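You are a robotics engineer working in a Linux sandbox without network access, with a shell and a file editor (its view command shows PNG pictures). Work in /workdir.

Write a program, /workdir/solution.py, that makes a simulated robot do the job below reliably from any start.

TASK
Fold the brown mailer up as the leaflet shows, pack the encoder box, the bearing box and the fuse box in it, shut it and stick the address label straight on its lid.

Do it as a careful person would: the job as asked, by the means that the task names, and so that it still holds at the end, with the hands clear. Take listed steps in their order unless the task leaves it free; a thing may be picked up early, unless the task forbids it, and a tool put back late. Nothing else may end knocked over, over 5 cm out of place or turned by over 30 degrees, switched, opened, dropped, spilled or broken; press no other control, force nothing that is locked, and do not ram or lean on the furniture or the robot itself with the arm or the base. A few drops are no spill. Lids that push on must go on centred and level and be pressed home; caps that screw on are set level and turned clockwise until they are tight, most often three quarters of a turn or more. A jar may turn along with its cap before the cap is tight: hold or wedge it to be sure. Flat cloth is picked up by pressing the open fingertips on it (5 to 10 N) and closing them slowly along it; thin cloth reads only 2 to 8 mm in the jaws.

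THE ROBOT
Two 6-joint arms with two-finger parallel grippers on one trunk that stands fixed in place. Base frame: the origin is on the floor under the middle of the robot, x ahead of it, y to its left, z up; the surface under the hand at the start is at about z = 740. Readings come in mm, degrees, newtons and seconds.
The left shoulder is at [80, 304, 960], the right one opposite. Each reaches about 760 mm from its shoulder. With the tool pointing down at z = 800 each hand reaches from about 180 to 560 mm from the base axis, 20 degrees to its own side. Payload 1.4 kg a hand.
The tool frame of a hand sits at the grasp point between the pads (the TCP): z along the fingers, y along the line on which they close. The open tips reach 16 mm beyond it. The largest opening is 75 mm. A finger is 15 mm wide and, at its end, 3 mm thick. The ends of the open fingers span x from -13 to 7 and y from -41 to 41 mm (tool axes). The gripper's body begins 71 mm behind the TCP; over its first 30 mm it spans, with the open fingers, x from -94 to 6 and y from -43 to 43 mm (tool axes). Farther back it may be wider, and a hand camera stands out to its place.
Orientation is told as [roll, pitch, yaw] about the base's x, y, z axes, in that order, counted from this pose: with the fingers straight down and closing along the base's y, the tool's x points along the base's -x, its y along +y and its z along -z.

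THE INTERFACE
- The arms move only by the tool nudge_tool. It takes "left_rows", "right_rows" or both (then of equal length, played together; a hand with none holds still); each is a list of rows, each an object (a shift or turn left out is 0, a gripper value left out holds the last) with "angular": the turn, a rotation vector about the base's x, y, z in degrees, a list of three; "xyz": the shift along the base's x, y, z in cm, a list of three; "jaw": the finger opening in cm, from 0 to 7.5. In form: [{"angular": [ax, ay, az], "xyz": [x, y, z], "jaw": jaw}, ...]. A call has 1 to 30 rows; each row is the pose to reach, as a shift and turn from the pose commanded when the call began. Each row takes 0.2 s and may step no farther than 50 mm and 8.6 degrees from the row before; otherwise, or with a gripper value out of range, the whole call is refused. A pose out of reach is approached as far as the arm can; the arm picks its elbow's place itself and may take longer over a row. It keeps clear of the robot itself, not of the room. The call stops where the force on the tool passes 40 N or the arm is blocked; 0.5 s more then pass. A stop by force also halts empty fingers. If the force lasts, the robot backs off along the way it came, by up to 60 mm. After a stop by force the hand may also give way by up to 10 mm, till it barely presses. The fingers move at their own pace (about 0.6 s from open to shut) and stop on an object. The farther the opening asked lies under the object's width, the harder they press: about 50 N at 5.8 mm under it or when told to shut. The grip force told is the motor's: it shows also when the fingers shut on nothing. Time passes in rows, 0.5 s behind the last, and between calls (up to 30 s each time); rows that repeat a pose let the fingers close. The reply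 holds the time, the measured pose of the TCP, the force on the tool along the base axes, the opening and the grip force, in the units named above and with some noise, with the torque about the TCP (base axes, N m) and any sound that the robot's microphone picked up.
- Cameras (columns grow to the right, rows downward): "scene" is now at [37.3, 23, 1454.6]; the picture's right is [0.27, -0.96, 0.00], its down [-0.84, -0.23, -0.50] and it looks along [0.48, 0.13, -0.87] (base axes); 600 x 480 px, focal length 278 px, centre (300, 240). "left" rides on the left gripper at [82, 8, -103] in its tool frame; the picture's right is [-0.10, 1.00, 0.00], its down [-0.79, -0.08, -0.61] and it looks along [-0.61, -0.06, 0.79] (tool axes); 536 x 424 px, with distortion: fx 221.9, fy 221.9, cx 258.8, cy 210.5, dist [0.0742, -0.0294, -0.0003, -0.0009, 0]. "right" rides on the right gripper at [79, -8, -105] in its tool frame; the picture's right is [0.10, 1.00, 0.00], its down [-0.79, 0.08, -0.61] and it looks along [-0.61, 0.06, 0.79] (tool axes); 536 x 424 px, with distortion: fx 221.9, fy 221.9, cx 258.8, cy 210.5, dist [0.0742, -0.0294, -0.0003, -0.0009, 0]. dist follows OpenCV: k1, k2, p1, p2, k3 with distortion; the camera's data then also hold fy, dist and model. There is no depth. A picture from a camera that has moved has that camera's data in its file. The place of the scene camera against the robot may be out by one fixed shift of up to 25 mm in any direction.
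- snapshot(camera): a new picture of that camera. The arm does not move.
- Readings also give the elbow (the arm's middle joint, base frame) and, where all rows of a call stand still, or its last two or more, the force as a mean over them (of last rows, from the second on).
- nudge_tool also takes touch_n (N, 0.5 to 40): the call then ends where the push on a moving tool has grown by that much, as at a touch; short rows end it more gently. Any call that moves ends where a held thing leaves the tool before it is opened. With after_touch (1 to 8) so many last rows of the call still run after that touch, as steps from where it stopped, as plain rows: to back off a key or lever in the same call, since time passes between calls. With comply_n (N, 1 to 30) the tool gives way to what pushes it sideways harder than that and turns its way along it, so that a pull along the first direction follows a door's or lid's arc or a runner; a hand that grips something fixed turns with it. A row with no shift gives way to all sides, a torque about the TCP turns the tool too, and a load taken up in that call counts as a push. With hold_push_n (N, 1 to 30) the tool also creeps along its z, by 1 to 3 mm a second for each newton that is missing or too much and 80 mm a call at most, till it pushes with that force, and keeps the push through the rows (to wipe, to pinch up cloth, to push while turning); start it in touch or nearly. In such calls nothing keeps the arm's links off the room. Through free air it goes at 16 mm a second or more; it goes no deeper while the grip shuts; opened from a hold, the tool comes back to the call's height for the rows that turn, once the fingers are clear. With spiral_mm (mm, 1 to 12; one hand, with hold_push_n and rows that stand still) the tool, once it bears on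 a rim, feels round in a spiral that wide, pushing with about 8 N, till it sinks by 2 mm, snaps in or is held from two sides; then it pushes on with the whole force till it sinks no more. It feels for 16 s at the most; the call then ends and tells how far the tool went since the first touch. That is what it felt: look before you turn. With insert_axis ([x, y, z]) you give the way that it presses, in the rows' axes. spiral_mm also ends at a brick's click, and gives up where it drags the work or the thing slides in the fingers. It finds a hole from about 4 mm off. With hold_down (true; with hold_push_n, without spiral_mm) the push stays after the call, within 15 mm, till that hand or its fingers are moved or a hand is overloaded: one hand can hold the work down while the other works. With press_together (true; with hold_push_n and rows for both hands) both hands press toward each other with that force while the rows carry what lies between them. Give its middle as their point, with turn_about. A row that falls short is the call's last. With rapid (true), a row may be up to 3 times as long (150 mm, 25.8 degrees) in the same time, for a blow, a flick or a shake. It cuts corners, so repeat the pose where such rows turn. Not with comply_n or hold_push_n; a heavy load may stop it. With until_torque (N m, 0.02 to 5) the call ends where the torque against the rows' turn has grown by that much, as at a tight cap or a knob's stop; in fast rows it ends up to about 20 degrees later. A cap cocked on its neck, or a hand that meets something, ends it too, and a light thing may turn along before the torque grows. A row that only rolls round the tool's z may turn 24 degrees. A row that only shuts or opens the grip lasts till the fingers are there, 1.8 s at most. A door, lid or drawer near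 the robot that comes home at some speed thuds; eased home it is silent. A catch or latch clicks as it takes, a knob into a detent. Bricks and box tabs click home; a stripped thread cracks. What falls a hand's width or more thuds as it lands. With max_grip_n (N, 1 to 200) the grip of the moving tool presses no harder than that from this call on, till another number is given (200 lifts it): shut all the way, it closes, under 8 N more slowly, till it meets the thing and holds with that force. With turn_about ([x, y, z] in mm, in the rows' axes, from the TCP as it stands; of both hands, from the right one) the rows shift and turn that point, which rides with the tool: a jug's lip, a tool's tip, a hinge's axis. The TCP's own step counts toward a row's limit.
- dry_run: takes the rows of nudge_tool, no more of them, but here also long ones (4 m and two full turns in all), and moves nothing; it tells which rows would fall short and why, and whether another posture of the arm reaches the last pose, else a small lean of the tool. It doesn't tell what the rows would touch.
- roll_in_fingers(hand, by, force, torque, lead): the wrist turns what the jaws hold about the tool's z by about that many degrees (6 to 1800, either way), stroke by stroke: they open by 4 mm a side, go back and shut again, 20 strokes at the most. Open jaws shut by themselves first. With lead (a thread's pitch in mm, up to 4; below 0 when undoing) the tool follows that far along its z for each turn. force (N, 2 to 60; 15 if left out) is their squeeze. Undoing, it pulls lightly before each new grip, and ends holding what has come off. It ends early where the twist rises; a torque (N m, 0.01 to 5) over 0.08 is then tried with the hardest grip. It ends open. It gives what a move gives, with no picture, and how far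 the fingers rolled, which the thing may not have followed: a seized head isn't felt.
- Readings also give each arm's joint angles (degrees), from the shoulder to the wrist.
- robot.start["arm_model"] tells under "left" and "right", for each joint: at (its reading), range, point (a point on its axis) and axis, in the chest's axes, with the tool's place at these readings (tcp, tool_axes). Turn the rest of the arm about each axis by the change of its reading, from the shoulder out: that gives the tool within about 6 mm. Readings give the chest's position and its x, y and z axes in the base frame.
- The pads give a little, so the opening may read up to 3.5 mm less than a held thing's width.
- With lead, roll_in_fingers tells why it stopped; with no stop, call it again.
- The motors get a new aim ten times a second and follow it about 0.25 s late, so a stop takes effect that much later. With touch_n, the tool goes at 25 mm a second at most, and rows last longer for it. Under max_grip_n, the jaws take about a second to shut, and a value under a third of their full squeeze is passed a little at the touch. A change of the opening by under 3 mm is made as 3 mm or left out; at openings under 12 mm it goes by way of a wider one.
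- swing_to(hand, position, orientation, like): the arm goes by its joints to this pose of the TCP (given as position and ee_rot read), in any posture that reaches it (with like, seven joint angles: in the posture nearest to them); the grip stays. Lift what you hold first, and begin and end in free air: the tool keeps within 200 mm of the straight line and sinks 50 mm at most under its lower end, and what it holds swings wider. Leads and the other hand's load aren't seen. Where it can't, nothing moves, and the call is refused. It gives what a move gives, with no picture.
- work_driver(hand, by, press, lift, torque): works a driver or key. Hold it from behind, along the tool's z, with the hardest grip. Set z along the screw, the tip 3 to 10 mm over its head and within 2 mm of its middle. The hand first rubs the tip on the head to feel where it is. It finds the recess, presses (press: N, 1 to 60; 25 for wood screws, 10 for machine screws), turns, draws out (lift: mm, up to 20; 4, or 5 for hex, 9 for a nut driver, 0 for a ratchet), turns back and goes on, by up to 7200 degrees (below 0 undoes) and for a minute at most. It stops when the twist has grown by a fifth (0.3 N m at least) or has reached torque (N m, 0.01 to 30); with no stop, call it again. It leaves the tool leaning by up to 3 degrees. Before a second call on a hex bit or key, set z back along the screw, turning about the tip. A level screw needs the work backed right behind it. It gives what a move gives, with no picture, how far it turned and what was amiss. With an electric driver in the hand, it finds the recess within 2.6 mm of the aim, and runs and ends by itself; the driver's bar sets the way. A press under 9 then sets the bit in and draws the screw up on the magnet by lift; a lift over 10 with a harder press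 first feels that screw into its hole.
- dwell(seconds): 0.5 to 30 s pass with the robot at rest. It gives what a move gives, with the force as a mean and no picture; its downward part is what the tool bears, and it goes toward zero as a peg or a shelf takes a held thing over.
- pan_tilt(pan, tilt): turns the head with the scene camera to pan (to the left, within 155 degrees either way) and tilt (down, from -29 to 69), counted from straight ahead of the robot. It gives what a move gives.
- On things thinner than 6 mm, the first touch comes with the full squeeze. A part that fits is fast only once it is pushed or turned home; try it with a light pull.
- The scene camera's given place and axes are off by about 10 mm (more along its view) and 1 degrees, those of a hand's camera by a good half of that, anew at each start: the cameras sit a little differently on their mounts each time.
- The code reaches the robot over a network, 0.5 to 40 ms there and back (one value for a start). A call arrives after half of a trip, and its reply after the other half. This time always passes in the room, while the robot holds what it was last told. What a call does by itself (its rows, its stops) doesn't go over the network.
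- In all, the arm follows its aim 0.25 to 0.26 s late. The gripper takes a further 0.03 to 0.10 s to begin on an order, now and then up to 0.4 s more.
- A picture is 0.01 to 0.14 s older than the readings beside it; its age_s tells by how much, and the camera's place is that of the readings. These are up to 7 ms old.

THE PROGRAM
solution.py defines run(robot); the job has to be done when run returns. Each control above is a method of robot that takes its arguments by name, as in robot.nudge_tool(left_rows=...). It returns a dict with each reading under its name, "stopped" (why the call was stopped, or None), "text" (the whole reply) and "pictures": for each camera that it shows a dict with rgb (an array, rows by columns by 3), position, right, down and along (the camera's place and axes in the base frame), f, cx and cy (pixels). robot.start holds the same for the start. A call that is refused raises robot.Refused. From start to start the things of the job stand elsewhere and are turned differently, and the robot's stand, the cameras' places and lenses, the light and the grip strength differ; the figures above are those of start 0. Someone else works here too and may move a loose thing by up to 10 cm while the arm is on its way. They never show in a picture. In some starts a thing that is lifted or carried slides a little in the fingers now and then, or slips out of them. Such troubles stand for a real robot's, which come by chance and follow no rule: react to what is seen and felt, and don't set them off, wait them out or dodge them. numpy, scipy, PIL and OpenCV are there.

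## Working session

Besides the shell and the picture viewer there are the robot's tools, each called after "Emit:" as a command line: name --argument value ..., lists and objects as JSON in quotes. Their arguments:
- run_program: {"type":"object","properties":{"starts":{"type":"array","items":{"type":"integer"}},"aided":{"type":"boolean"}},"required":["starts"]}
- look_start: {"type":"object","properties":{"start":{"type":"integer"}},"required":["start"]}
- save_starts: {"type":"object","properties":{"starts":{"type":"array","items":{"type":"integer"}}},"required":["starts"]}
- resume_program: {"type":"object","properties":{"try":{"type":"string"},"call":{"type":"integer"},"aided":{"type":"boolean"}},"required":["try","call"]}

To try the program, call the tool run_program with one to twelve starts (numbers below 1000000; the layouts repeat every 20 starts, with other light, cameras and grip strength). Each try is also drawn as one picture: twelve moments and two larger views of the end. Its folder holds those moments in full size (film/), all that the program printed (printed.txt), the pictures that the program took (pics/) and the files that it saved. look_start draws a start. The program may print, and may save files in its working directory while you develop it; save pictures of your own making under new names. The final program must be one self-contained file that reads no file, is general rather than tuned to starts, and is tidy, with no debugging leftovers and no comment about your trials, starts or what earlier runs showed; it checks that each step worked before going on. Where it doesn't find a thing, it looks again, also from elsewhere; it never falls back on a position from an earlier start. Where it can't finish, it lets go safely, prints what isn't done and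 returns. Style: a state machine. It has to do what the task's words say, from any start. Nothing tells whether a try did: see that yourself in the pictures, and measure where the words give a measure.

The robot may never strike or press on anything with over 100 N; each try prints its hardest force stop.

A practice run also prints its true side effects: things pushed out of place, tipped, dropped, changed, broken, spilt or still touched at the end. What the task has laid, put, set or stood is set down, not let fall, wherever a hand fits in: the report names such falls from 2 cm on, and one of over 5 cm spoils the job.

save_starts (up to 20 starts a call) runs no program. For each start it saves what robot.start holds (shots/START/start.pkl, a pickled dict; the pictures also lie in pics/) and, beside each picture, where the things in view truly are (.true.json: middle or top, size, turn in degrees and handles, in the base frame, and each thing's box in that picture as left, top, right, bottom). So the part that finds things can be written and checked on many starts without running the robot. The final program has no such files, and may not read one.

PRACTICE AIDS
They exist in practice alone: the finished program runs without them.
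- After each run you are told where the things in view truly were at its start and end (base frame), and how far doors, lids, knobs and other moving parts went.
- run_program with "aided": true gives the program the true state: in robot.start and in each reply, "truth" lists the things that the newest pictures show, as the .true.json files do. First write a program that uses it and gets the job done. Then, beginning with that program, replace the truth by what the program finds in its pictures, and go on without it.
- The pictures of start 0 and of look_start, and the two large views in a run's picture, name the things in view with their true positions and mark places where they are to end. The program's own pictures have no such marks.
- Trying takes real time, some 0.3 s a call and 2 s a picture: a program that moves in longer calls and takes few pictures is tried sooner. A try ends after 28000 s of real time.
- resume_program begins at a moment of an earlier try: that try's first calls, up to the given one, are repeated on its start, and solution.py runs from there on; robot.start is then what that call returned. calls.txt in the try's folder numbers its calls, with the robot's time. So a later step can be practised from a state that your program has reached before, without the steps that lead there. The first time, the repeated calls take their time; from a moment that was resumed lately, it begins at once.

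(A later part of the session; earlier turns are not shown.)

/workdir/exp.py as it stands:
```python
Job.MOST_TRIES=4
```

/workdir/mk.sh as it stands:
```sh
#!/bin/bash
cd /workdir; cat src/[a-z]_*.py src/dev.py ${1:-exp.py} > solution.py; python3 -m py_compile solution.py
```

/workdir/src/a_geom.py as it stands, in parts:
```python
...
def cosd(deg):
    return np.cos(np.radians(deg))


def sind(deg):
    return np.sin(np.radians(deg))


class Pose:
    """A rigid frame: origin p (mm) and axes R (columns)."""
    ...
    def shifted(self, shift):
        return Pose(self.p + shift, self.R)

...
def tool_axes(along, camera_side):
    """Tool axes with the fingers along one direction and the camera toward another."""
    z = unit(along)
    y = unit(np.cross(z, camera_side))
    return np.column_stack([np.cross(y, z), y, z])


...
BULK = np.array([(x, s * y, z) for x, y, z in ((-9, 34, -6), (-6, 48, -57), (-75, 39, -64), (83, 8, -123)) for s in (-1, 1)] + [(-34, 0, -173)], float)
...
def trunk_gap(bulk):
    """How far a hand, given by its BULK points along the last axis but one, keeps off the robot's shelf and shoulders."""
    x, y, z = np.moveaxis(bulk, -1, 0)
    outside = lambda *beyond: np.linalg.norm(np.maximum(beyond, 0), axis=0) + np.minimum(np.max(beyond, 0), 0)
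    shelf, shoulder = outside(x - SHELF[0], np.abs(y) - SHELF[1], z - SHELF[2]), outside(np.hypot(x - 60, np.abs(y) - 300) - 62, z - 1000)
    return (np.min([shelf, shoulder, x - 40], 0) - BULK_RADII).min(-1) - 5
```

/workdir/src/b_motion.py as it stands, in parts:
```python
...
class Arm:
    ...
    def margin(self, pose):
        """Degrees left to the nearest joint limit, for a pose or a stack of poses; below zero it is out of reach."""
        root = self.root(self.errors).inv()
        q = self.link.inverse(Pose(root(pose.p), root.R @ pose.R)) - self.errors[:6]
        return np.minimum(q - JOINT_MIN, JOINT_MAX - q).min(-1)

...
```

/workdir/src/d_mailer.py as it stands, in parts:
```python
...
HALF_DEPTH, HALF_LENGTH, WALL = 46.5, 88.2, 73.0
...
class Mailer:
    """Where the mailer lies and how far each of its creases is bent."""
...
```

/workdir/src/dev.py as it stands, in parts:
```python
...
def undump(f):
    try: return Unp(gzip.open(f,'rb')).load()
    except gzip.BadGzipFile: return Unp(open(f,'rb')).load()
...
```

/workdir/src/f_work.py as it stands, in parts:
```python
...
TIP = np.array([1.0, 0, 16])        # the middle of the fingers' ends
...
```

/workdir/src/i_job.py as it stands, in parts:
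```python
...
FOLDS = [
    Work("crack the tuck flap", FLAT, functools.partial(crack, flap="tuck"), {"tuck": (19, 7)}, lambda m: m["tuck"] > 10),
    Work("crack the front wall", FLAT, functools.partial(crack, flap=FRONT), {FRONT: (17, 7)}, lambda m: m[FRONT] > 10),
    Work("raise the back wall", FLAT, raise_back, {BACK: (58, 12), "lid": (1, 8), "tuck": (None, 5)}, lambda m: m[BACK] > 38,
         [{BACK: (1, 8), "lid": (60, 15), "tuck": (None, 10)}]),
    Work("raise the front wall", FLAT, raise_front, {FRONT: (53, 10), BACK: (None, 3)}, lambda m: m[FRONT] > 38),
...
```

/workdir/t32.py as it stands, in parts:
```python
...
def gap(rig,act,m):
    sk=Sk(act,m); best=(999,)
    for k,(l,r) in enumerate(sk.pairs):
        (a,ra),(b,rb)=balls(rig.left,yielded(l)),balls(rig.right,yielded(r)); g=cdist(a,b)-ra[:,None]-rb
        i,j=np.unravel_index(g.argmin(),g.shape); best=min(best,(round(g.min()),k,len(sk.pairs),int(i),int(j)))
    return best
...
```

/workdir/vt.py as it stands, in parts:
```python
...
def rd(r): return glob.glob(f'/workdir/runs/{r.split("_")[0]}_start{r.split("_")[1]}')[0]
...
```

```bash
cd /workdir; cat src/b_motion.py
```

```text
# -------------------------------------------------------------------- motion

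PLAY = np.array([0.42, 0.6, 0.95, 1.27, 1.03, 0.82])     # degrees by which friction holds each joint back
PLAY_PER_LOAD = np.array([0.0, 0.1, 0.0, 0.0, 0.0, 0.0])
DROOP = np.array([0.0, -0.25, -0.08, 0.0, 0.0, 0.0])
STIFFNESS = np.array([80.0, 80, 80, 10, 10, 10])         # N m per radian
BACKLASH = np.array([0.18, 0.01, 0.0, 0.02, 0.06, 0.03])
FLEX = 0.07                                              # the links' give, as a share of the motors'
SAG = np.array([0.0, 0.06, 0.03, 0.35, 0.5, 0.1])        # degrees per N m of the arm's own weight
MASSES = np.array([1.5, 1.0, 0.45, 0.4, 0.75])
MOST_STRAIN = 80.0                                       # mm by which a command may lie beyond what the hand touches
ROW_MM, ROW_DEG, ROW_JOINT_DEG, MAX_ROWS = 48.0, 8.3, 12.0, 30

# What calibration finds for each arm: joint offsets, the shift and turn of its root, those of its camera.
USUAL_ERRORS = np.r_[np.zeros(10), -0.93, np.zeros(7)]
ERROR_SPREAD = np.r_[1, 0.4, 0.4, 4, 2, 4, 15, 8, 8, 0.25, 0.25, 0.25, 5, 5, 5, 0.5, 0.5, 0.5]


class Trouble(Exception):
    """Something went wrong that looking again and trying anew may mend."""


class Step:
    """One row of a hand's path: true pose, opening (mm) and the force (N) to press with."""

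    def __init__(self, pose, jaw=None, push=None):
        self.pose, self.jaw, self.push = pose, jaw, np.zeros(3) if push is None else push


class Arm:
    def __init__(self, side, reading):
        self.side = side
        self.link = Linkage(side)
        self.errors = USUAL_ERRORS.copy()
        self.read(reading)
        self.command = self.link.forward(self.q)
        self.mount = self.command.inv() * View(reading["pictures"][side]).pose
        self.white = np.ones(3)
        self.load = np.zeros((0, 3))        # points on what the hand carries, in its tool's axes
        self.heading, self.stopped = np.zeros(6), False
        self.goal = self.pose
        self.jaw = self.width

    def read(self, reading):
        get = lambda name: reading[f"{self.side}_{name}"]
        self.q = self.link.inverse(Pose(get("position"), from_rpy(get("ee_rot"))))
        self.force = np.array(get("ft_force"))
        self.width = get("grip_width")
        self.squeeze = get("gripper_force")

    def weight(self, q):
        """The torque (N m) of the arm's own weight at each joint."""
        pose, points, axes = self.link.chain(q)
        centres = np.vstack([(points[1:5] + points[2:]) / 2, pose([-35, 0, -95])])
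        torques = np.cross((centres - points[:, None]) / 1000, -9.81 * Z) @ axes[..., None]
        return np.triu(torques[..., 0], -1) @ MASSES

    def root(self, errors):
        R = turn(errors[9:12])
        return Pose(self.link.root + errors[6:9] - R @ self.link.root, R)

    def tool(self, joints, errors):
        return self.root(errors) * self.link.forward(joints + errors[:6])

    def camera(self, joints, errors):
        return self.tool(joints, errors) * self.mount.nudged(errors[12:])

    @property
    def joints(self):
        """The joint readings with what the gears and links give way."""
        lead = self.link.inverse(self.command) - self.q
        return self.q + SAG * self.weight(self.q) - BACKLASH * np.clip(lead / PLAY, -1, 1) - FLEX * lead

    @property
    def pose(self):
        return self.tool(self.joints, self.errors)

    def joints_for(self, pose):
        q = self.link.inverse(self.root(self.errors).inv() * pose) - self.errors[:6]
        return q - SAG * self.weight(q)

    def margin(self, pose):
        """Degrees left to the nearest joint limit, for a pose or a stack of poses; below zero it is out of reach."""
        root = self.root(self.errors).inv()
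        q = self.link.inverse(Pose(root(pose.p), root.R @ pose.R)) - self.errors[:6]
        return np.minimum(q - JOINT_MIN, JOINT_MAX - q).min(-1)

    def spare(self, pose):
        """Like the margin, with every five millimetres between the hand and the trunk counted as a degree."""
        return min(self.margin(pose), trunk_gap(self.link.forward(self.joints_for(pose))(BULK)) / 5)

    def solids(self):
        """The hand and the forearm as convex clouds of points."""
        pose, spine = self.pose, self.link.spine(self.q)
        cube = np.array([(x, y, z) for x in (-1, 1) for y in (-1, 1) for z in (-1, 1)]) * 42
        links = [np.vstack([a + cube, b + cube]) for a, b in zip(spine, spine[1:])]
        return [pose(part) for part in hand_parts(round(self.width))] + links

    def rows_between(self, a, b):
        """How many rows it takes from one command to another, for the tool's step and the joints' pace."""
        gap, swing = b.minus(a), np.abs(self.link.inverse(b) - self.link.inverse(a)).max()
        return int(max(np.linalg.norm(gap[:3]) / ROW_MM, np.linalg.norm(gap[3:]) / ROW_DEG, min(swing / ROW_JOINT_DEG, 6))) + 1

    def caught_up(self):
        return self.stopped or (np.abs(self.link.inverse(self.command) - DROOP - self.q) < 1.6 * PLAY + 0.5).all()

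    def commands(self, steps):
        """Poses to command so that the joints, held back by friction, follow the steps."""
        q, poses = self.q.copy(), []
        for step in steps:
            wanted = self.joints_for(step.pose)
            moving = np.abs(wanted - q) > 0.2
            self.heading = np.where(moving, np.sign(wanted - q), 0.7 * self.heading)
            q = np.where(moving, wanted, q)
            J = self.link.jacobian(wanted)
            torque = J.T @ step.push
            torque /= max(1, 1000 * np.linalg.norm(J @ (torque / STIFFNESS)) / MOST_STRAIN)
            play = PLAY + PLAY_PER_LOAD * np.abs(torque - self.weight(wanted))
            aim = wanted + DROOP + self.heading * BACKLASH + (1 + FLEX) * (self.heading * play + np.degrees(torque / STIFFNESS))
            poses.append(self.link.forward(np.clip(aim, JOINT_MIN + 0.5, JOINT_MAX - 0.5)))
        return poses


def line(start, end, mm=40.0, deg=7.0, jaw=None, push=None):
    """Steps along a straight line."""
    d = end.minus(start)
    n = int(max(1, np.ceil(np.linalg.norm(d[:3]) / mm), np.ceil(np.linalg.norm(d[3:]) / deg)))
    return [Step(start.nudged(d * (i + 1) / n), jaw, push) for i in range(n)]


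class Route:
    """The shortest way for a hand between two poses that keeps off the obstacles, by way of some trial poses.

    What is carried from one low pose to another stays low where it can, and goes round other things."""

    MARGIN = 20.0

    def __init__(self, arm, start, end, width, end_width, obstacles, table):
        self.arm, self.obstacles, self.table = arm, obstacles, table
        self.low = len(arm.load) > 0 and max(start.p[2], end.p[2]) < TABLE + 80
        self.ends = [(pose, w, min(self.gap(pose, w), self.MARGIN)) for pose, w in ((start, width), (end, end_width))]
        nodes = [start, end] + [pose for pose in self.trials(start, end) if self.gap(pose, max(width, end_width)) > 5]
        places, axes = np.array([n.p for n in nodes]), np.array([n.R for n in nodes])
        angles = np.degrees(np.arccos(np.clip((np.einsum("aij,bij->ab", axes, axes) - 1) / 2, -1, 1)))
        cost = np.hypot(np.linalg.norm((places - places[:, None]) * [1, 1, 1 + 5 * self.low], axis=-1), 4 * angles) + 30
        known = set()
        while True:
            before, path = dijkstra(cost, indices=0, return_predecessors=True)[1], [1]
            while path[0]:
                path.insert(0, before[path[0]])
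            fresh = set(zip(path, path[1:])) - known
            if not fresh or len(known) > 400:
                break
            for a, b in fresh:
                cost[a, b] += self.penalty(nodes[a], nodes[b], end_width if a else max(width, end_width * (b == 1)))
            known |= fresh
        self.poses = [nodes[i] for i in path]

    def trials(self, start, end):
        chance = np.random.default_rng(0)
        poses = [pose.shifted(way * far) for pose in (start, end) for way in (Z, -pose.R[:, 2]) for far in (45, 100, 170)]
        link = self.arm.link
        first, last = (np.clip(link.inverse(pose), JOINT_MIN, JOINT_MAX) for pose in (start, end))
        for i, share in enumerate(chance.uniform(size=60 + 24 * self.low)):
            pose = Pose(start.toward(end, share).p + chance.normal(0, 90, 3), link.forward(first + share * (last - first)).R)
            pose.p[2] = chance.uniform(830, 1030) if i < 60 else max(start.p[2], end.p[2])
            poses.append(pose.nudged(np.r_[0, 0, 0, chance.normal(0, 10, 3) * (i < 60)]))
        return poses

    def gap(self, pose, width):
        """The least room around the hand, its load and the forearm; a joint near its limit counts as little room."""
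        points, radii = self.obstacles[:, :3], self.obstacles[:, 3]
        spine = self.arm.link.spine(self.arm.link.inverse(pose))[1:]
        gaps = [segment_gap(a, b, points) - 36 for a, b in zip(spine, spine[1:])] + [hand_gap(pose, width, points)]
        hand = pose(np.vstack(hand_parts(round(width)) + [self.arm.load]))
        if len(self.arm.load):
            gaps.append(cdist(pose(self.arm.load), points).min(0))
        if self.low and pose.p[2] < TABLE + 80:
            hand = np.vstack([hand, pose(self.arm.load) * [1, 1, 0] + Z * (TABLE + CARD + self.MARGIN)])
        return min((np.min(gaps, 0) - radii).min(), hand[:, 2].min() - TABLE - CARD, self.table.clearance(hand).min(),
                   trunk_gap(pose(BULK)) + self.MARGIN - 8, 5 * self.arm.margin(pose) + self.MARGIN)

    def penalty(self, a, b, width):
        for step in line(a, b, 20, 8)[::-1]:
            wanted = min([self.MARGIN] + [room + 0.2 * np.linalg.norm(step.pose.p - pose.p) for pose, _, room in self.ends])
            lack = wanted - 2 - self.gap(step.pose, width)
            if lack > 0:
                return 2000 + 100 * max(lack, *(wanted - self.gap(s.pose, width) for s in line(a, b, 45, 15)))
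        return 0


class Rig:
    """Both arms, moved by true poses."""

    def __init__(self, robot):
        self.robot = robot
        self.arms = {side: Arm(side, robot.start) for side in SIDES}
        self.left, self.right = self.arms["left"], self.arms["right"]
        self.reply = robot.start
        self.mailer, self.table, self.clicks, self.attempt = None, None, 0, 0
        self.white, self.head = np.ones(3), None        # the scene camera's colour of the table, and its true pose

    def take(self, reply):
        self.reply = reply
        self.clicks += "heard: click" in reply["text"]
        for arm in self.arms.values():
            arm.read(reply)

    def play(self, paths, settle=0, **options):
        """Runs {arm: steps} together, the shorter path waiting at its end, then rests for some rows."""
        count = max(len(steps) for steps in paths.values()) + settle
        tracks = {}
        for arm, steps in paths.items():
            aims = list(zip(arm.commands(steps), (step.jaw for step in steps)))
            tracks[arm] = [(arm.command, None)] + aims + aims[-1:] * (count - len(steps))
            arm.goal = steps[-1].pose
        rows = []
        for i in range(count):
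            parts = max(arm.rows_between(track[i][0], track[i + 1][0]) for arm, track in tracks.items())
            for k in range(1, parts + 1):
                rows.append({arm: (track[i][0].toward(track[i + 1][0], k / parts), track[i + 1][1])
                             for arm, track in tracks.items()})
        while rows:
            done = self.send(rows[:MAX_ROWS], options)
            if not done:
                raise Trouble(f"a move was cut short ({self.reply['stopped'] or 'out of reach'})")
            rows = self.bridge(rows[done:])

    def bridge(self, rows):
        """The rows, led in from where the hands are commanded now."""
        if not rows:
            return rows
        parts = max(arm.rows_between(arm.command, pose) for arm, (pose, _) in rows[0].items())
        return [{arm: (arm.command.toward(pose, k / parts), None) for arm, (pose, _) in rows[0].items()}
                for k in range(1, parts)] + rows

    def send(self, rows, options):
        """One call; returns how many rows are done, or 0 if it was stopped by anything but a giving grip."""
        arguments = dict(options)
        for arm in rows[0]:
            sent = arguments[f"{arm.side}_rows"] = []
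            for row in rows:
                pose, jaw = row[arm]
                d = pose.minus(arm.command)
                sent.append({"xyz": (d[:3] / 10).tolist(), "angular": d[3:].tolist()})
                if jaw is not None:
                    sent[-1]["jaw"] = jaw / 10
                    arm.jaw = jaw
        self.take(self.robot.nudge_tool(**arguments))
        stop = self.reply["stopped"] or ""
        whole = not stop and "short" not in self.reply["text"]
        gave = re.search(r"row (\d+).*left the tool", stop)
        for arm in self.arms.values() if stop else rows[0]:
            arm.command = rows[-1][arm][0] if whole else arm.link.forward(arm.q)
            arm.stopped |= not whole
            if not whole and not gave:
                arm.goal = arm.pose
        return len(rows) if whole else max(int(gave.group(1)) - 1, 1) if gave else 0

    def resync(self, arm):
        """After a stop the robot sets its own command: finds it again by rocking the joints in free air."""
        middle, misses = arm.link.inverse(arm.command), []
        for sway in (-2.5, 2.5):
            aim = middle + sway * np.array([0.5, -0.8, 1, -1, 1, 1])
            halfway = arm.command.toward(arm.link.forward(aim), 0.5)
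            self.send([{arm: (pose, None)} for pose in [halfway] + [arm.link.forward(aim)] * 3], {})
            misses.append(arm.q + DROOP - aim)
        arm.command = arm.link.forward(aim + np.mean(misses, 0))
        arm.goal, arm.stopped = arm.pose, False

    def go(self, arm, pose, settle=0, **how):
        self.play({arm: line(arm.goal, pose, **how)}, settle)

    def wait(self, seconds):
        self.take(self.robot.dwell(seconds=seconds))

    def expect(self, arm, least, most):
        """Checks by their opening that the fingers hold what they should."""
        if not least <= arm.width <= most:
            raise Trouble(f"the {arm.side} hand holds {arm.width:.0f} mm instead of {least:.0f} to {most:.0f}")

    def expect_at(self, arm, pose, within):
        if (off := np.linalg.norm(arm.pose.p - pose.p)) > within:
            raise Trouble(f"the {arm.side} hand is held up {off:.0f} mm from where it should be")

    def other(self, arm):
        return self.left if arm is self.right else self.right

    def obstacles(self, arm):
        """Points that a hand must keep off, each with a radius."""
        other = self.other(arm)
        spine = other.link.spine(other.q)
        links = np.vstack([np.linspace(a, b, 6) for a, b in zip(spine, spine[1:])])
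        clouds = [(self.mailer.skin(), CARD / 2), (other.pose(hand_cloud(round(other.width))), 8), (links, 50)]
        return np.vstack([np.c_[cloud, np.full(len(cloud), radius)] for cloud, radius in clouds])

    def reach(self, arm, pose, jaw=None, settle=0):
        """Through free air to a pose."""
        width = arm.width if jaw is None else jaw
        ways = Route(arm, arm.goal, pose, arm.width, width, self.obstacles(arm), self.table).poses
        steps = line(*ways[:2]) if len(ways) > 2 else []
        for a, b in list(zip(ways, ways[1:]))[len(ways) > 2:]:
            steps += [Step(a, jaw)] + line(a, b, jaw=jaw)
        self.play({arm: steps}, settle)

    def look(self, arm):
        """A picture from a hand's camera, placed by the calibration, with the arms masked out."""
        for _ in range(3):
            if not arm.caught_up():
                self.wait(0.6)
        view = View(self.robot.snapshot(camera=arm.side)["pictures"][arm.side], arm.white)
        view.pose, view.joints = arm.camera(arm.joints, arm.errors), arm.joints
        for solid in arm.solids()[:3] + self.other(arm).solids():
            view.hide(solid, 5)
        view.note_table(self.table)
        return view

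    def overview(self):
        """A picture from the scene camera, with the arms masked out."""
        view = View(self.robot.snapshot(camera="scene")["pictures"]["scene"], self.white)
        if self.head:
            view.pose, view.doubt = self.head, np.repeat([3, 0.25], 3)
            view.note_table(self.table)
        for solid in self.left.solids() + self.right.solids():
            view.hide(solid, 3 if self.head else 10)
        return view
```

```bash
cd /workdir; cat src/a_geom.py; cat t32.py
```

```text
import collections
import contextlib
import copy
import functools
import re

import cv2
import numpy as np
from scipy.sparse import coo_matrix
from scipy.sparse.csgraph import dijkstra
from scipy.spatial import ConvexHull
from scipy.spatial.distance import cdist
from scipy.spatial.transform import Rotation

X, Y, Z = np.eye(3)
SIDES = ("left", "right")


# ------------------------------------------------------------------ geometry

def unit(v):
    v = np.asarray(v, float)
    return v / np.linalg.norm(v, axis=-1, keepdims=True)


def turn(rotvec):
    """Matrix of a rotation vector in degrees."""
    return cv2.Rodrigues(np.radians(np.asarray(rotvec, float)))[0]


def rotvec(R):
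    return Rotation.from_matrix(R).as_rotvec(degrees=True)


def wrap(deg, period=360.0):
    return (deg + period / 2) % period - period / 2


def cosd(deg):
    return np.cos(np.radians(deg))


def sind(deg):
    return np.sin(np.radians(deg))


class Pose:
    """A rigid frame: origin p (mm) and axes R (columns)."""

    def __init__(self, p=(0, 0, 0), R=np.eye(3)):
        self.p = np.array(p, float)
        self.R = np.array(R, float)

    def __mul__(self, other):
        return Pose(self.p + self.R @ other.p, self.R @ other.R)

    def __call__(self, points):
        return np.asarray(points, float) @ self.R.T + self.p

    def inv(self):
        return Pose(-self.R.T @ self.p, self.R.T)

    def shifted(self, shift):
        return Pose(self.p + shift, self.R)

    def nudged(self, six):
        return Pose(self.p + six[:3], turn(six[3:6]) @ self.R)

    def minus(self, other):
        return np.r_[self.p - other.p, rotvec(self.R @ other.R.T)]

    def toward(self, other, share):
        return self.nudged(other.minus(self) * share)

    @property
    def yaw(self):
        return np.degrees(np.arctan2(self.R[1, 0], self.R[0, 0]))


def flat_pose(x, y, z, yaw):
    return Pose((x, y, z), turn(Z * yaw))


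FINGERS_DOWN = np.diag([-1.0, 1.0, -1.0])


def from_rpy(rpy):
    return Rotation.from_euler("xyz", rpy, degrees=True).as_matrix() @ FINGERS_DOWN


def tool_axes(along, camera_side):
    """Tool axes with the fingers along one direction and the camera toward another."""
    z = unit(along)
    y = unit(np.cross(z, camera_side))
    return np.column_stack([np.cross(y, z), y, z])


def facing(heading, tilt):
    """Tool axes with which a hand's camera looks out along a heading, the fingers tilted that way."""
    way = np.array([cosd(heading), sind(heading), 0])
    return tool_axes(way * sind(tilt) - Z * cosd(tilt), -way)


# ---------------------------------------------------------------- kinematics

JOINT_MIN = np.array([-148, -88, 15, -88, 2, -118.0])
JOINT_MAX = np.array([173, 118, 175, 88, 178, 118.0])
UPPER_ARM, FOREARM, WRIST = 264.0, np.array([245.0, 0, 60]), 74.0
WRIST_TO_TCP = np.array([44.0, 0, 166.3])
TOOL_AT_ZERO = np.array([[0, 0, 1], [0, 1, 0], [-1, 0, 0.0]])


class Linkage:
    """One arm's kinematics; joint angles in degrees as the robot reads them."""

    def __init__(self, side):
        self.sign = 1 if side == "right" else -1
        self.root = np.array([60.0, -300.0 * self.sign, 960.0])

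    def chain(self, q):
        """The tool's pose, and a point and the axis of each joint."""
        s = self.sign
        R1 = turn(Z * s * q[0])
        R2 = R1 @ turn(Y * q[1])
        R3 = R2 @ turn(Y * (q[2] - 90))
        R4 = R3 @ turn(Y * q[3])
        R5 = R4 @ turn(Z * s * (90 - q[4]))
        R = R5 @ turn(X * s * q[5]) @ TOOL_AT_ZERO
        shoulder = self.root + 20 * R1[:, 0]
        elbow = shoulder + UPPER_ARM * R2[:, 2]
        bend = elbow + R3 @ FOREARM
        wrist = bend + WRIST * R4[:, 0]
        points = np.array([self.root, shoulder, elbow, bend, wrist, wrist])
        axes = np.array([s * Z, R1[:, 1], R1[:, 1], R1[:, 1], -s * R4[:, 2], s * R5[:, 0]])
        return Pose(wrist + R @ WRIST_TO_TCP, R), points, axes

    def forward(self, q):
        return self.chain(q)[0]

    def spine(self, q):
        """Points along the arm from the shoulder to the end of the wrist's motor."""
        _, points, axes = self.chain(q)
        return np.vstack([points[1:5], points[4] - 45 * self.sign * axes[4]])

    def inverse(self, pose):
        """Joint angles for a pose, or a stack of poses; beyond reach the elbow's angle comes out under its limit."""
        x, y, up = np.moveaxis(pose.p - pose.R @ WRIST_TO_TCP - self.root, -1, 0)
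        azimuth = np.degrees(np.arctan2(y, x))
        along, across = pose.R[..., 2], pose.R[..., 0]
        ahead = lambda v: v[..., 0] * cosd(azimuth) + v[..., 1] * sind(azimuth)
        aside = lambda v: v[..., 1] * cosd(azimuth) - v[..., 0] * sind(azimuth)
        swing = np.degrees(np.arcsin(np.clip(aside(along), -1, 1)))
        pitch = wrap(np.degrees(np.arctan2(-along[..., 2], ahead(along))) - 90) + 90
        out = np.hypot(x, y) - 20 - WRIST * cosd(pitch)
        up = up + WRIST * sind(pitch)
        fore = np.linalg.norm(FOREARM)
        c = (out ** 2 + up ** 2 - UPPER_ARM ** 2 - fore ** 2) / (2 * UPPER_ARM * fore)
        bend = np.arccos(np.clip(c, -1, 1))
        q2 = np.degrees(np.arctan2(out, up) - np.arctan2(fore * np.sin(bend), UPPER_ARM + fore * np.cos(bend)))
        q3 = np.degrees(bend + np.arctan2(FOREARM[2], FOREARM[0]))
        forward = ahead(across) * cosd(pitch) - across[..., 2] * sind(pitch)
        upward = ahead(across) * sind(pitch) + across[..., 2] * cosd(pitch)
        roll = np.degrees(np.arctan2(aside(across) * cosd(swing) - forward * sind(swing), -upward))
        s = self.sign
        return np.stack([s * azimuth, q2, q3 - 100 * np.maximum(c - 1, 0), pitch - q2 - q3 + 90, 90 - s * swing, s * roll], -1)

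    def jacobian(self, q):
        """Metres of the TCP per radian of each joint."""
        pose, points, axes = self.chain(q)
        return np.cross(axes, (pose.p - points) / 1000).T


@functools.cache
def hand_parts(width):
    """The hand as convex clouds of points in its tool's axes: two fingers, body, wrist and camera."""
    block = lambda xs, ys, zs: np.array([(x, y, z) for x in xs for y in ys for z in zs], float)
    finger = np.vstack([block((-9, 7), (0, 3), (16,)), block((-32, 7), (0, 6), (-14,)), block((-75, 7), (0, 25), (-53, -70))])
    return [(finger + Y * width / 2) * [1, s, 1] for s in (-1, 1)] + [
        block((-94, -44, 8), (-44, 0, 44), (-60, -101)), block((-80, -8), (-36, 36), (-101, -200)),
        block((60, 110), (-30, 30), (-90, -135))]


@functools.cache
def hand_faces(width):
    """The planes that bound each of the hand's parts."""
    return [np.unique(ConvexHull(part).equations.round(3), axis=0) for part in hand_parts(width)]


def hand_gap(pose, width, points):
    """How far each point lies from the hand, at the least."""
    local = (points - pose.p) @ pose.R
    return np.min([(local @ faces[:, :3].T + faces[:, 3]).max(1) for faces in hand_faces(round(width))], 0)


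def segment_gap(a, b, points):
    along = np.clip((points - a) @ (b - a) / ((b - a) @ (b - a)), 0, 1)
    return np.linalg.norm(points - a - along[:, None] * (b - a), axis=1)


def hand_cloud(width):
    """Points all over the hand."""
    parts = hand_parts(width)
    return np.vstack([((part[:, None] + part) / 2)[np.triu_indices(len(part))] for part in parts])


BULK = np.array([(x, s * y, z) for x, y, z in ((-9, 34, -6), (-6, 48, -57), (-75, 39, -64), (83, 8, -123)) for s in (-1, 1)] + [(-34, 0, -173)], float)
BULK_RADII = np.array([23, 23, 24, 24, 33, 33, 19, 19, 36])         # balls around the hand that the robot keeps off itself
SHELF = 156, 428, 858                                                # how far the plate that bears the arms reaches


def trunk_gap(bulk):
    """How far a hand, given by its BULK points along the last axis but one, keeps off the robot's shelf and shoulders."""
    x, y, z = np.moveaxis(bulk, -1, 0)
    outside = lambda *beyond: np.linalg.norm(np.maximum(beyond, 0), axis=0) + np.minimum(np.max(beyond, 0), 0)
    shelf, shoulder = outside(x - SHELF[0], np.abs(y) - SHELF[1], z - SHELF[2]), outside(np.hypot(x - 60, np.abs(y) - 300) - 62, z - 1000)
    return (np.min([shelf, shoulder, x - 40], 0) - BULK_RADII).min(-1) - 5
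from vt import *
import solution as S
class Sk(Sketch):
    def play(s,paths,settle=0,**o):
        Sketch.play(s,paths); s.pairs=getattr(s,'pairs',[])
        for arm,steps in paths.items():
            o=s.other(arm)
            if o.steps:
                for i,st in enumerate(steps):
                    ot=paths[o][min(i,len(paths[o])-1)] if o in paths else o.steps[-1]
                    s.pairs.append((st,ot) if arm.side=='left' else (ot,st))
def balls(arm,pose):
    q=arm.joints_for(pose); sp=arm.link.spine(q); p=arm.link.forward(q)
    links=np.vstack([np.linspace(a,b,n) for a,b,n in zip(sp[1:],sp[2:],(6,3,2))])
    return np.vstack([p(BULK),links]),np.r_[BULK_RADII,np.full(len(links),40)]
def gap(rig,act,m):
    sk=Sk(act,m); best=(999,)
    for k,(l,r) in enumerate(sk.pairs):
        (a,ra),(b,rb)=balls(rig.left,yielded(l)),balls(rig.right,yielded(r)); g=cdist(a,b)-ra[:,None]-rb
        i,j=np.unravel_index(g.argmin(),g.shape); best=min(best,(round(g.min()),k,len(sk.pairs),int(i),int(j)))
    return best
if __name__=='__main__':
  for r in ('158_16','158_19','158_9','156_0','156_3','156_4','156_5','156_7'):
    d=rd(r); out=[]
    for n in (4,5,6,7,8,9,10,11,12):
        f=sorted(glob.glob(f'{d}/ck_*_fold{n+1}.pkl')+glob.glob(f'{d}/ck_*_pack0.pkl')*(n==12),key=lambda f:int(f.split('/')[-1].split('_')[1]))
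        f0=sorted(glob.glob(f'{d}/ck_*_fold{n}.pkl'),key=lambda f:int(f.split('/')[-1].split('_')[1]))
        if not f0: continue
        j0=undump(f0[0])[0]; j1=undump(f[0])[0] if f and n<12 else j0
        out.append((n,)+gap(j0.rig,FOLDS[n].act,Mailer(j1.rig.mailer.place,j0.rig.mailer.angles)))
    print(r,' '.join(f'{o[0]}:{o[1]}'+(f'({o[2]}/{o[3]},{o[4]}-{o[5]})' if o[1]<45 else '') for o in out))
```

```bash
cd /workdir; cat vt.py | head -60; cat ed.py; cat src/dev.py; ./mk.sh exp.py; time python3 t32.py
```

```text
from solution import *
import json,time,sys
def lv(f):
    f=f.replace('.png','').replace('.json',''); d=json.load(open(f+'.json')); d['rgb']=cv2.imread(f+'.png')[...,::-1].copy(); return View(d)
def last(k=-1): return sorted(glob.glob('/workdir/runs/*'))[k]
def sheet(ims,cols,out='v/a.png',scale=1):
    h=max(i.shape[0] for i in ims); w=max(i.shape[1] for i in ims)
    ims=[np.pad(i,((0,h-i.shape[0]),(0,w-i.shape[1]),(0,0))) for i in ims]
    while len(ims)%cols: ims.append(ims[0]*0)
    S=np.vstack([np.hstack(ims[i:i+cols]) for i in range(0,len(ims),cols)])
    cv2.imwrite(out,cv2.resize(S,None,fx=scale,fy=scale,interpolation=cv2.INTER_AREA if scale<1 else cv2.INTER_CUBIC)[...,::-1])
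def gam(i,g=.7): return (255*(i/255.)**g).astype('u1')
def pic(f,crop=(130,90,470,360)):
    im=gam(cv2.imread(f)[...,::-1])
    if 'scene' in f: im=cv2.resize(im[crop[1]:crop[3],crop[0]:crop[2]],(536,424),interpolation=cv2.INTER_CUBIC)
    else: im=im[::-1,::-1]
    im=np.ascontiguousarray(im); cv2.putText(im,os.path.basename(f)[:-4],(4,416),0,.55,(255,255,0),2); return im
if __name__=='__main__':
    # vt.py run from to [cols] [scale]
    a=sys.argv; d=last() if a[1]=='.' else glob.glob(f'/workdir/runs/{a[1]}*')[0]
    fs=[f for f in sorted(glob.glob(d+'/pics/*.png'),key=lambda f:int(os.path.basename(f).split('_')[0])) if int(a[2])<=int(os.path.basename(f).split('_')[0])<=int(a[3])]
    print(len(fs)); sheet([pic(f) for f in fs],int(a[4]) if len(a)>4 else 3,scale=float(a[5]) if len(a)>5 else .8)
def tru(s):
    o={}
    for c in('left','right','scene'):
        d=json.load(open(f'/workdir/shots/{s}/pics/000_{c}.true.json')); o.update({t['name']:t for t in d['things']})
    return o
def picmap(d):
    """call number -> picture file, by the order of the snapshots"""
    fs=sorted(glob.glob(d+'/pics/*.png'),key=lambda f:(int(os.path.basename(f).split('_')[0]),f))
    calls=[ln.split() for ln in open(d+'/calls.txt')]; sn=[int(c[0]) for c in calls if c[3]=='snapshot']
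    return dict(zip(sn[::-1],fs[::-1]))
def rd(r): return glob.glob(f'/workdir/runs/{r.split("_")[0]}_start{r.split("_")[1]}')[0]
def job_at(d,c):
    fs=[(int(os.path.basename(f).split('_')[1]),f) for f in glob.glob(d+'/ck_*.pkl')]; return undump(max(x for x in fs if x[0]<=c)[1])
def hand_view(d,c,job):
    f=picmap(d)[c]; v=lv(f); side='left' if 'left' in f else 'right'; arm=job.rig.arms[side]; v.balance(arm.white)
    arm.q=arm.link.inverse(v.pose*arm.mount.inv()); arm.command=arm.link.forward(arm.q); v.pose=arm.camera(arm.joints,arm.errors); return v,arm
def sub(f,a,b,n=1):
    p=f'/workdir/src/{f}' if '/' not in f else f; s=open(p).read()
    assert s.count(a)>=1, ('missing',f,a[:70]); assert n==0 or s.count(a)==n, ('count',s.count(a),a[:70]); open(p,'w').write(s.replace(a,b))
def between(f,a,b,new):
    p=f'/workdir/src/{f}'; s=open(p).read(); i=s.index(a); j=s.index(b,i+1) if b else len(s); open(p,'w').write(s[:i]+new+s[j:])

import pickle, os, glob, gzip, inspect, time, traceback, sys
np.set_printoptions(precision=1, suppress=True, linewidth=220)
def truth(o): return {t['name'].replace('brown mailer ',''):t for t in o.get('truth',[])}
SHORT={'front wall':'F','back wall':'B','lid':'Lid','tuck flap':'T'}
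for s_ in SIDES:
    for a_,b_ in (('outer wall','o'),('wall top','t'),('inner wall','i'),('front ear','fe'),('back ear','be'),('lid wing','w')): SHORT[f'{s_} {a_}']=s_[0].upper()+b_
TRUE={('wall',-1):'front wall',('wall',1):'back wall','lid':'lid','tuck':'tuck flap'}
for s_,n_ in((-1,'left'),(1,'right')): TRUE.update({('outer',s_):n_+' outer wall',('top',s_):n_+' wall top',('inner',s_):n_+' inner wall',('ear',s_,-1):n_+' front ear',('ear',s_,1):n_+' back ear',('wing',s_):n_+' lid wing'})
LOG=[None]; DEV=dict(stop=None,touch=False,abort=False,hook=None)
def log(*a):
    if LOG[0]: print(*a,file=LOG[0],flush=True)
def say(*a): print(*a); log(*a)
class Counting:
    def __init__(s,robot,n=0): s._r=robot; s.n=n; s.start=robot.start; s.Refused=robot.Refused; s.last=robot.start; s.T=truth(robot.start); s.clock=robot.start['clock']
    def __getattr__(s,name):
        f=getattr(s._r,name)
        def call(**k):
            s.n+=1
            try: o=f(**k)
            except s.Refused as e: log('   REFUSED',s.n,str(e)[:200]); raise
            s.last=o; s.T.update(truth(o)); s.clock=o.get('clock',s.clock)
            for ln in o['text'].split('\n'):
                if any(w in ln.lower() for w in('sound','click','thud','heard')): log('   SOUND',s.n,ln[:100])
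                if 'short' in ln: log('   SHORT',s.n,ln[:160])
            if o.get('stopped'): log('   STOP',s.n,o['stopped'][:160])
            return o
        return call
def true_mailer(rig):
    t=rig.robot.T
    if 'brown mailer' not in t: return None
    m=t['brown mailer']; A=np.zeros(len(PANELS))
    for n,k in TRUE.items():
        if k in t: A[INDEX[n]]=t[k]['now']
    M=Mailer([*m['centre'][:2],m['yaw']],A); M.tilt=m['tilt']; return M
def shape(m,old=None): return f'M{np.round(m.place)} '+(f't{m.tilt:.0f} ' if getattr(m,'tilt',0)>.9 else '')+' '.join(f'{SHORT[k]}={m[n]:.0f}' for n,k in TRUE.items() if abs(m[n]-(old[n] if old else 0))>.9)
class Pk(pickle.Pickler):
    def persistent_id(s,o):
        if isinstance(o,Counting): return 'ROBOT'
        return o.__name__ if isinstance(o,type) and globals().get(o.__name__) is o and o.__module__==Pose.__module__ else None
    def reducer_override(s,o):
        if isinstance(o,View):
            d={k:v for k,v in vars(o).items() if not(isinstance(v,np.ndarray) and v.size>999)}; d['mask']=np.packbits(o.open>0,axis=1) if hasattr(o,'open') else None
            return object.__new__,(View,),d
        if isinstance(o,np.ndarray) and o.shape==CELLS.shape[:2]: return np.asarray,(np.round(o).astype('i2').tolist(),'f4')
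        return NotImplemented
class Unp(pickle.Unpickler):
    def persistent_load(s,n): return None if n=='ROBOT' else globals()[n]
def dump(o,f):
    with gzip.open(f,'wb',1) as h: Pk(h).dump(o)
def undump(f):
    try: return Unp(gzip.open(f,'rb')).load()
    except gzip.BadGzipFile: return Unp(open(f,'rb')).load()
def checkpoint(job,name):
    tr=job.troubles; job.troubles=None; _ck(job,name); job.troubles=tr
def _ck(job,name):
    rig=job.rig; r=rig.robot; rig.reply={k:v for k,v in rig.reply.items() if k!='pictures'}; p=rig.reply
    dump((job,r.T),f'ck_{r.n}_{name}.pkl'); print(r.n,name,r.clock,*p['left_position'],*p['right_position'],file=open('cks.txt','a'))
def restore(robot):
    st=robot.start; best=None
    for f in sorted(glob.glob('/workdir/runs/*/cks.txt'),key=os.path.getmtime,reverse=True)[:40]:
        for ln in open(f):
            w=ln.split(); e=np.abs(np.array(w[3:],float)-np.r_[st['left_position'],st['right_position']]).max()+min(abs(st['clock']-float(w[2])),5)/3
            if best is None or e<best[0]-.1: best=e,os.path.dirname(f)+f'/ck_{w[0]}_{w[1]}.pkl',int(w[0])
    print('restored',best[1],round(best[0],1)); job,T=undump(best[1]); r=Counting(robot,best[2]); r.T={**T,**r.T}; job.rig.robot=r; job.rig.take(st); job.troubles=Job(r).troubles if 'left' in st.get('pictures',{}) and 'right' in st['pictures'] else (Trouble,r.Refused,ValueError,IndexError,cv2.error); job.tries.clear(); return job
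_g=np.array([(u,v,-1.5) for u in np.arange(-243,244,5.) for v in np.arange(-119,276,5.)]); _o=PANEL_MAP[((_g[:,1]+300)*2).astype(int),((_g[:,0]+300)*2).astype(int)]
FINE,FINE_PANEL=np.vstack([_g[_o>=0],RIM]),np.r_[_o[_o>=0],RIM_PANEL]
def touching(m,pose,w,lim=2):
    q=pose.inv()(m.locate(FINE,FINE_PANEL)); out=[]
    for nm,h in zip(('f-','f+','body','wrist','cam'),hand_faces(round(w))):
        d=(q@h[:,:3].T+h[:,3]).max(1)-1.5
        for i in np.unique(FINE_PANEL[d<lim]):
            k=np.nonzero(FINE_PANEL==i)[0]; k=k[d[k].argmin()]
            out.append(f"{nm}:{SHORT[TRUE[PANELS[i].name]] if i else 'floor'}{d[k]:.0f}"+(f"@{q[k].round().astype(int).tolist()}".replace(' ','') if nm[0]=='f' and q[k][2]<5 else ''))
    return ' '.join(out)
def wrapped(cls,name):
    def deco(f):
        old=getattr(cls,name); setattr(cls,name,lambda self,*a,**k:f(old,self,*a,**k))
    return deco
@wrapped(Rig,'play')
def _(old,rig,paths,settle=0,**k):
    f=sys._getframe(2)
    while f.f_code.co_name in('play','go','<lambda>','_'): f=f.f_back
    tag=f.f_code.co_name+('<'+f.f_back.f_code.co_name if f.f_code.co_name in('reach','press','let_go') else '')
    low=min(a.margin(s.pose) for a,st in paths.items() for s in st)
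    try: old(rig,paths,settle,**k)
    finally:
        t=true_mailer(rig); m=rig.mailer
        if m:
            here=Mailer(m.place+(t.place-rig.t0.place),t.angles) if t and getattr(rig,'t0',None) else m
            shown=getattr(rig,'shown',None); changed=t and (shown is None or np.abs(np.r_[t.place-shown.place,t.angles-shown.angles]).max()>.95)
            if not tag.startswith('reach') or changed or low<0:
                log(f' [{rig.robot.n}] {tag}: '+''.join(f'{a.side[0]}{here.pose.inv()(a.pose(TIP)).round().astype(int).tolist()} e{(a.pose.minus(a.goal)[:3]@m.pose.R).round().astype(int).tolist()} w{a.width:.1f} {"F"+str(a.force.round().astype(int).tolist())+" " if np.linalg.norm(a.force)>14 else ""}'.replace(', ',',') for a in paths)+(f'LOW{low:.0f} ' if low<0 else '')+(shape(t,shown) if changed else '')+(''.join(f' |{a.side[0]} '+touching(here,a.pose,a.width) for a in paths) if t else ''))
            if changed: rig.shown=t
@wrapped(Rig,'look')
def _(old,rig,arm):
    v=old(rig,arm); v.pic=f'{rig.robot.n}_{arm.side}'; v.white=arm.white; return v
@wrapped(Rig,'overview')
def _(old,rig):
    v=old(rig); v.pic=f'{rig.robot.n}_scene'; v.white=rig.white; return v
@wrapped(Rig,'resync')
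def _(old,rig,arm):
    old(rig,arm); log('   resync',arm.side)
@wrapped(Route,'__init__')
def _(old,r,arm,start,end,w,w2,*a):
    old(r,arm,start,end,w,w2,*a); p=[r.penalty(x,y,w2 if i else w) for i,(x,y) in enumerate(zip(r.poses,r.poses[1:]))]
    if max(p)>0 or r.ends[1][2]<0: log('   ROUTE',arm.side,'penalty',np.round(p),'ends',np.round([e[2] for e in r.ends]))
@wrapped(Job,'fitted')
def _(old,job,views,guesses,spreads,shift=3.0):
    rig=job.rig; t=true_mailer(rig); dump((views,guesses,spreads,shift,t),f'fit_{rig.robot.n}.pkl'); fit=old(job,views,guesses,spreads,shift); m=fit.mailer
    if t:
        d=m.place-t.place; d[2]=wrap(d[2]); rig.t0=Mailer(t.place+0,t.angles); rig.t0.place[2]=m.place[2]-d[2]; rig.t0.place[2]=t.place[2]
        log(f' [{rig.robot.n}] SEE {len(views)}v {fit.agreeing}/{fit.expected} d{d} '+' '.join(f'{SHORT[k]}={m[n]:.0f}/{t[n]:.0f}'+'!'*int(abs(m[n]-t[n])>4) for n,k in TRUE.items() if abs(m[n]-t[n])>2 or (n in spreads and spreads[n]>5)))
    else: log(f' [{rig.robot.n}] SEE {len(views)}v {fit.agreeing}/{fit.expected} {shape(m)}')
    return fit
@wrapped(Job,'still_there')
def _(old,job,arm):
    r=old(job,arm); t=true_mailer(job.rig); d=t and job.rig.mailer.place-t.place; log(f' [{job.rig.robot.n}] GLANCE {r} d{d}'); return r
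@wrapped(Job,'sight_blank')
def _(old,job):
    old(job); t=true_mailer(job.rig); log('   cal',len(job.sightings),'blank',job.rig.mailer.place,t and t.place)
    for a in job.rig.arms.values(): log('   ',a.errors)
_way=way_to
def way_to(rig,m,goal):
    c,g,p=_way(rig,m,goal); log(f'   WAY cost {c:.0f} best goal {goal.min():.0f}@{PLACES[goal.argmin()]}',g and (type(g).__name__,getattr(g,'arm',rig.left).side,getattr(g,'pose',Pose()).p),g and p[-1]); return c,g,p
_fb=find_box
def find_box(view,name,near=None,table=None):
    b=_fb(view,name,near,table)
    if 'scene' not in getattr(view,'pic','scene') and JOB:
        t=JOB[0].rig.robot.T.get(name); log('   box',view.pic,name,b and (b.place,round(b.level)),t and (t['centre'],t['yaw'],t['tilt']))
    return b
JOB=[]
for _n in [n for n in STATES]:
    def _mk(n):
        @wrapped(Job,n)
        def _(old,job):
            name=n+(str(job.fold_number) if n=='fold' else str(len(job.packed)) if n=='pack' else ''); r=job.rig.robot
            if r.n: checkpoint(job,name)
            t=true_mailer(job.rig); log(f'== {name} {FOLDS[job.fold_number].name if n=="fold" else ""} call {r.n} t={r.clock:.0f} real={time.time()-T0[0]:.0f} {t and shape(t)}')
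            if DEV['stop'] and name==DEV['stop']: raise SystemExit
            try: return old(job)
            except job.troubles as e:
                log('!! TROUBLE',name,str(e)[:120])
                if not isinstance(e,(Trouble,r.Refused)): say(traceback.format_exc()[-700:])
                if DEV['abort']: print('TROUBLE',name,e); raise SystemExit
                raise
    _mk(_n)
T0=[0]
def run(robot):
    LOG[0]=open('log.txt','w'); T0[0]=time.time()
    job=Job(Counting(robot)) if robot.start['clock']==0 else restore(robot); JOB.append(job)
    try:
        if DEV['hook']: DEV['hook'](job)
        job.run()
    except SystemExit: pass
    except Exception: say(traceback.format_exc()[-900:])
    t=true_mailer(job.rig); say('END',job.state,job.fold_number,len(job.packed),f't={job.rig.robot.clock:.0f}',t and shape(t))
158_16 4:57 5:49 6:75 7:6(52/123,4-5) 8:-25(18/47,0-3) 9:3(30/43,5-0) 10:-11(29/43,1-4) 11:4(4/32,4-14) 12:-11(25/41,4-19)
158_19 4:63 5:49 6:75 7:7(51/123,4-5) 8:-21(17/47,0-3) 9:-5(29/43,5-0) 10:-6(29/43,1-4) 11:6(4/32,4-16) 12:-1(26/41,4-19)
158_9 4:64 5:49 6:80 7:8(51/123,4-5) 8:-21(19/47,0-1) 9:-9(29/43,5-0) 10:-4(30/43,1-4) 11:2(4/32,0-4) 12:4(28/41,4-19)
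156_0 4:54 5:47 6:75 7:6(51/123,2-3) 8:-26(17/47,0-3) 9:-14(29/43,5-0) 10:-1(30/43,1-4) 11:-4(4/32,4-16) 12:4(28/40,4-19)
156_3 4:59 5:52 6:82 7:12(51/123,4-5) 8:-16(19/47,0-1) 9:-5(28/43,5-0) 10:-3(30/43,1-4) 11:-8(4/32,0-4) 12:7(29/41,4-19)
156_4 4:51 5:44(54/120,2-5) 6:79 7:4(51/123,2-3) 8:-23(19/47,0-1) 9:-18(26/43,5-0) 10:3(31/43,1-4) 11:-18(4/32,0-4) 12:14(29/41,4-19)
156_5 4:65 5:54 6:84 7:14(51/123,2-3) 8:-19(17/47,0-3) 9:-5(29/43,5-0) 10:-1(29/43,1-4) 11:1(4/32,0-4) 12:4(28/41,4-19)
156_7 4:62 5:55 6:82 7:13(51/123,2-3) 8:-21(17/47,0-3) 9:-7(29/43,5-0) 10:1(29/43,1-4) 11:1(4/32,0-4) 12:2(28/40,4-19)
real	0m9.173s
user	0m9.094s
sys	0m0.165s
```

```bash
cd /workdir; cat > t33.py <<'E'
from t32 import *
jobs={}
for r in ('158_16','158_19','158_9','156_0','156_4'):
    d=rd(r)
    for n in (9,10,11,12):
        f=sorted(glob.glob(f'{d}/ck_*_fold{n+1}.pkl')+glob.glob(f'{d}/ck_*_pack0.pkl')*(n==12),key=lambda f:int(f.split('/')[-1].split('_')[1]))
        f0=sorted(glob.glob(f'{d}/ck_*_fold{n}.pkl'),key=lambda f:int(f.split('/')[-1].split('_')[1]))
        j0=undump(f0[0])[0]; j1=undump(f[0])[0] if f and n<12 else j0
        jobs[r,n]=j0.rig,Mailer(j1.rig.mailer.place,j0.rig.mailer.angles)
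print({k:v[1].place.round() for k,v in jobs.items() if k[1] in(9,12)})
for lean,u in((18,30),(25,36),(30,42),(36,42),(40,38)):
    def fg(s):
        R = tool_axes([-s * sind(lean), 0, -cosd(lean)], s * X)
        return Pose([s * u, -HALF_DEPTH, 50] - R @ TIP, R)
    S.front_grip=fg
    print(lean,u)
    for n in (9,10,11,12):
        o=[]
        for (r,k),(rig,m) in jobs.items():
            if k==n:
                arm=rig.left if n==9 else rig.right; p=m.pose*fg(-1 if n==9 else 1)
                g=gap(rig,FOLDS[n].act,m); o.append(f'{g[0]}({g[3]}-{g[4]}) m{min(arm.margin(p),arm.margin(p.shifted(45*Z))):.0f} t{trunk_gap(p(BULK)):.0f}')
        print('  ',n,' | '.join(o))
E
python3 t33.py; grep -n '!!\|STOP\|SHORT' runs/158_start13/log.txt | head -8 | cut -c1-260; grep -n '!!\|STOP\|SHORT' runs/158_start16/log.txt | head -8 | cut -c1-260
```

```text
{('158_16', 9): array([ 378.,   74., -800.]), ('158_16', 12): array([ 405.,   58., -773.]), ('158_19', 9): array([384.,  61., -78.]), ('158_19', 12): array([401.,  51., -55.]), ('158_9', 9): array([ 385.,   61., -439.]), ('158_9', 12): array([ 397.,   47., -415.]), ('156_0', 9): array([ 399.,   59., -439.]), ('156_0', 12): array([ 380.,   48., -410.]), ('156_4', 9): array([399.,  60., -79.]), ('156_4', 12): array([413.,  54., -49.])}
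18 30
   9 3(5-0) m53 t92 | -5(5-0) m53 t98 | -9(5-0) m52 t98 | -14(5-0) m47 t113 | -18(5-0) m46 t113
   10 -11(1-4) m36 t106 | -6(1-4) m40 t109 | -4(1-4) m43 t110 | -1(1-4) m42 t126 | 3(1-4) m46 t125
   11 4(4-14) m21 t136 | 6(4-16) m27 t131 | 2(0-4) m32 t127 | -4(4-16) m32 t113 | -18(0-4) m30 t146
   12 -11(4-19) m21 t136 | -1(4-19) m27 t131 | 4(4-19) m32 t127 | 4(4-19) m32 t113 | 14(4-19) m30 t146
25 36
   9 20(5-0) m46 t89 | 13(5-0) m49 t95 | 10(5-0) m51 t95 | 4(5-0) m54 t110 | 0(5-0) m53 t110
   10 7(1-4) m44 t110 | 12(1-4) m47 t114 | 14(1-4) m50 t115 | 16(1-4) m48 t131 | 20(1-4) m53 t129
   11 23(0-4) m21 t147 | 14(0-4) m27 t143 | 8(0-4) m29 t138 | 6(0-4) m29 t126 | -10(0-4) m26 t158
   12 5(4-19) m21 t147 | 8(4-4) m27 t143 | 10(4-4) m29 t138 | 13(4-4) m29 t126 | 21(4-4) m26 t158
30 42
   9 35(5-0) m41 t87 | 28(5-0) m44 t92 | 25(5-0) m46 t93 | 19(5-0) m51 t107 | 15(5-0) m53 t108
   10 22(1-4) m49 t114 | 27(1-4) m51 t118 | 29(1-4) m54 t118 | 29(1-4) m52 t134 | 33(1-4) m57 t132
   11 30(0-4) m20 t157 | 23(0-4) m25 t152 | 18(0-4) m26 t147 | 16(0-4) m25 t137 | 2(0-4) m22 t169
   12 3(4-4) m20 t157 | 4(4-4) m25 t152 | 7(4-4) m26 t147 | 10(4-4) m25 t137 | 17(4-4) m22 t169
36 42
   9 46(5-0) m36 t86 | 39(5-0) m39 t91 | 36(5-0) m41 t91 | 29(5-0) m46 t106 | 26(5-0) m48 t107
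   10 32(1-4) m55 t116 | 38(1-4) m56 t120 | 40(1-4) m56 t121 | 40(1-4) m57 t137 | 44(1-4) m57 t135
   11 37(0-4) m19 t164 | 31(0-4) m22 t159 | 27(0-4) m22 t154 | 25(0-4) m22 t144 | 12(0-4) m19 t176
   12 3(4-4) m19 t164 | 4(4-4) m22 t159 | 8(4-4) m22 t154 | 9(4-4) m22 t144 | 16(4-4) m19 t176
40 38
   9 49(5-0) m34 t86 | 43(5-0) m37 t91 | 40(5-0) m39 t91 | 33(5-0) m44 t106 | 30(5-0) m46 t107
   10 35(1-4) m57 t117 | 41(1-4) m52 t121 | 44(1-4) m52 t122 | 43(1-4) m54 t138 | 48(1-4) m53 t136
   11 39(0-4) m18 t166 | 33(0-4) m21 t161 | 30(0-4) m21 t156 | 28(0-4) m20 t147 | 15(0-4) m17 t179
   12 3(4-4) m18 t166 | 5(4-4) m21 t161 | 8(4-4) m21 t156 | 10(4-4) m20 t147 | 16(4-4) m17 t179
112:   STOP 262 stopped in row 2 (left hand): the held thing left the tool; the commanded pose is now the measured one
121:   SHORT 279 right hand out of reach, approached as far as the arm can: row 7 (row 7: the arm would meet the robot's body; short by 3.0 mm and 1.0 degrees)
123:!! TROUBLE fold5 a move was cut short (out of reach)
124:   SHORT 280 right hand out of reach, approached as far as the arm can: row 1 (row 1: the arm would meet the robot's body; short by 3.0 mm and 0.0 degrees)
140:   SHORT 312 right hand out of reach, approached as far as the arm can: row 5 (row 5: the arm would meet the robot's body; short by 4.0 mm and 1.0 degrees)
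142:!! TROUBLE fold5 a move was cut short (out of reach)
148:   SHORT 328 right hand out of reach, approached as far as the arm can: row 5 (row 5: the arm would meet the robot's body; short by 34.0 mm and 7.0 degrees)
150:!! TROUBLE fold5 a move was cut short (out of reach)
130:   STOP 321 stopped in row 1 (left hand): the held thing left the tool; the commanded pose is now the measured one
137:!! TROUBLE fold4 failed to turn the left ears in
149:!! TROUBLE fold4 failed to turn the left ears in
180:   STOP 403 stopped in row 8 (left hand): the held thing left the tool; the commanded pose is now the measured one
182:   STOP 405 stopped in row 7 (left hand): the held thing left the tool; the commanded pose is now the measured one
226:   STOP 475 stopped in row 1 (left hand): the held thing left the tool; the commanded pose is now the measured one
233:!! TROUBLE fold6 failed to turn the right ears in
275:   STOP 551 stopped in row 8 (left hand): the held thing left the tool; the commanded pose is now the measured one
```

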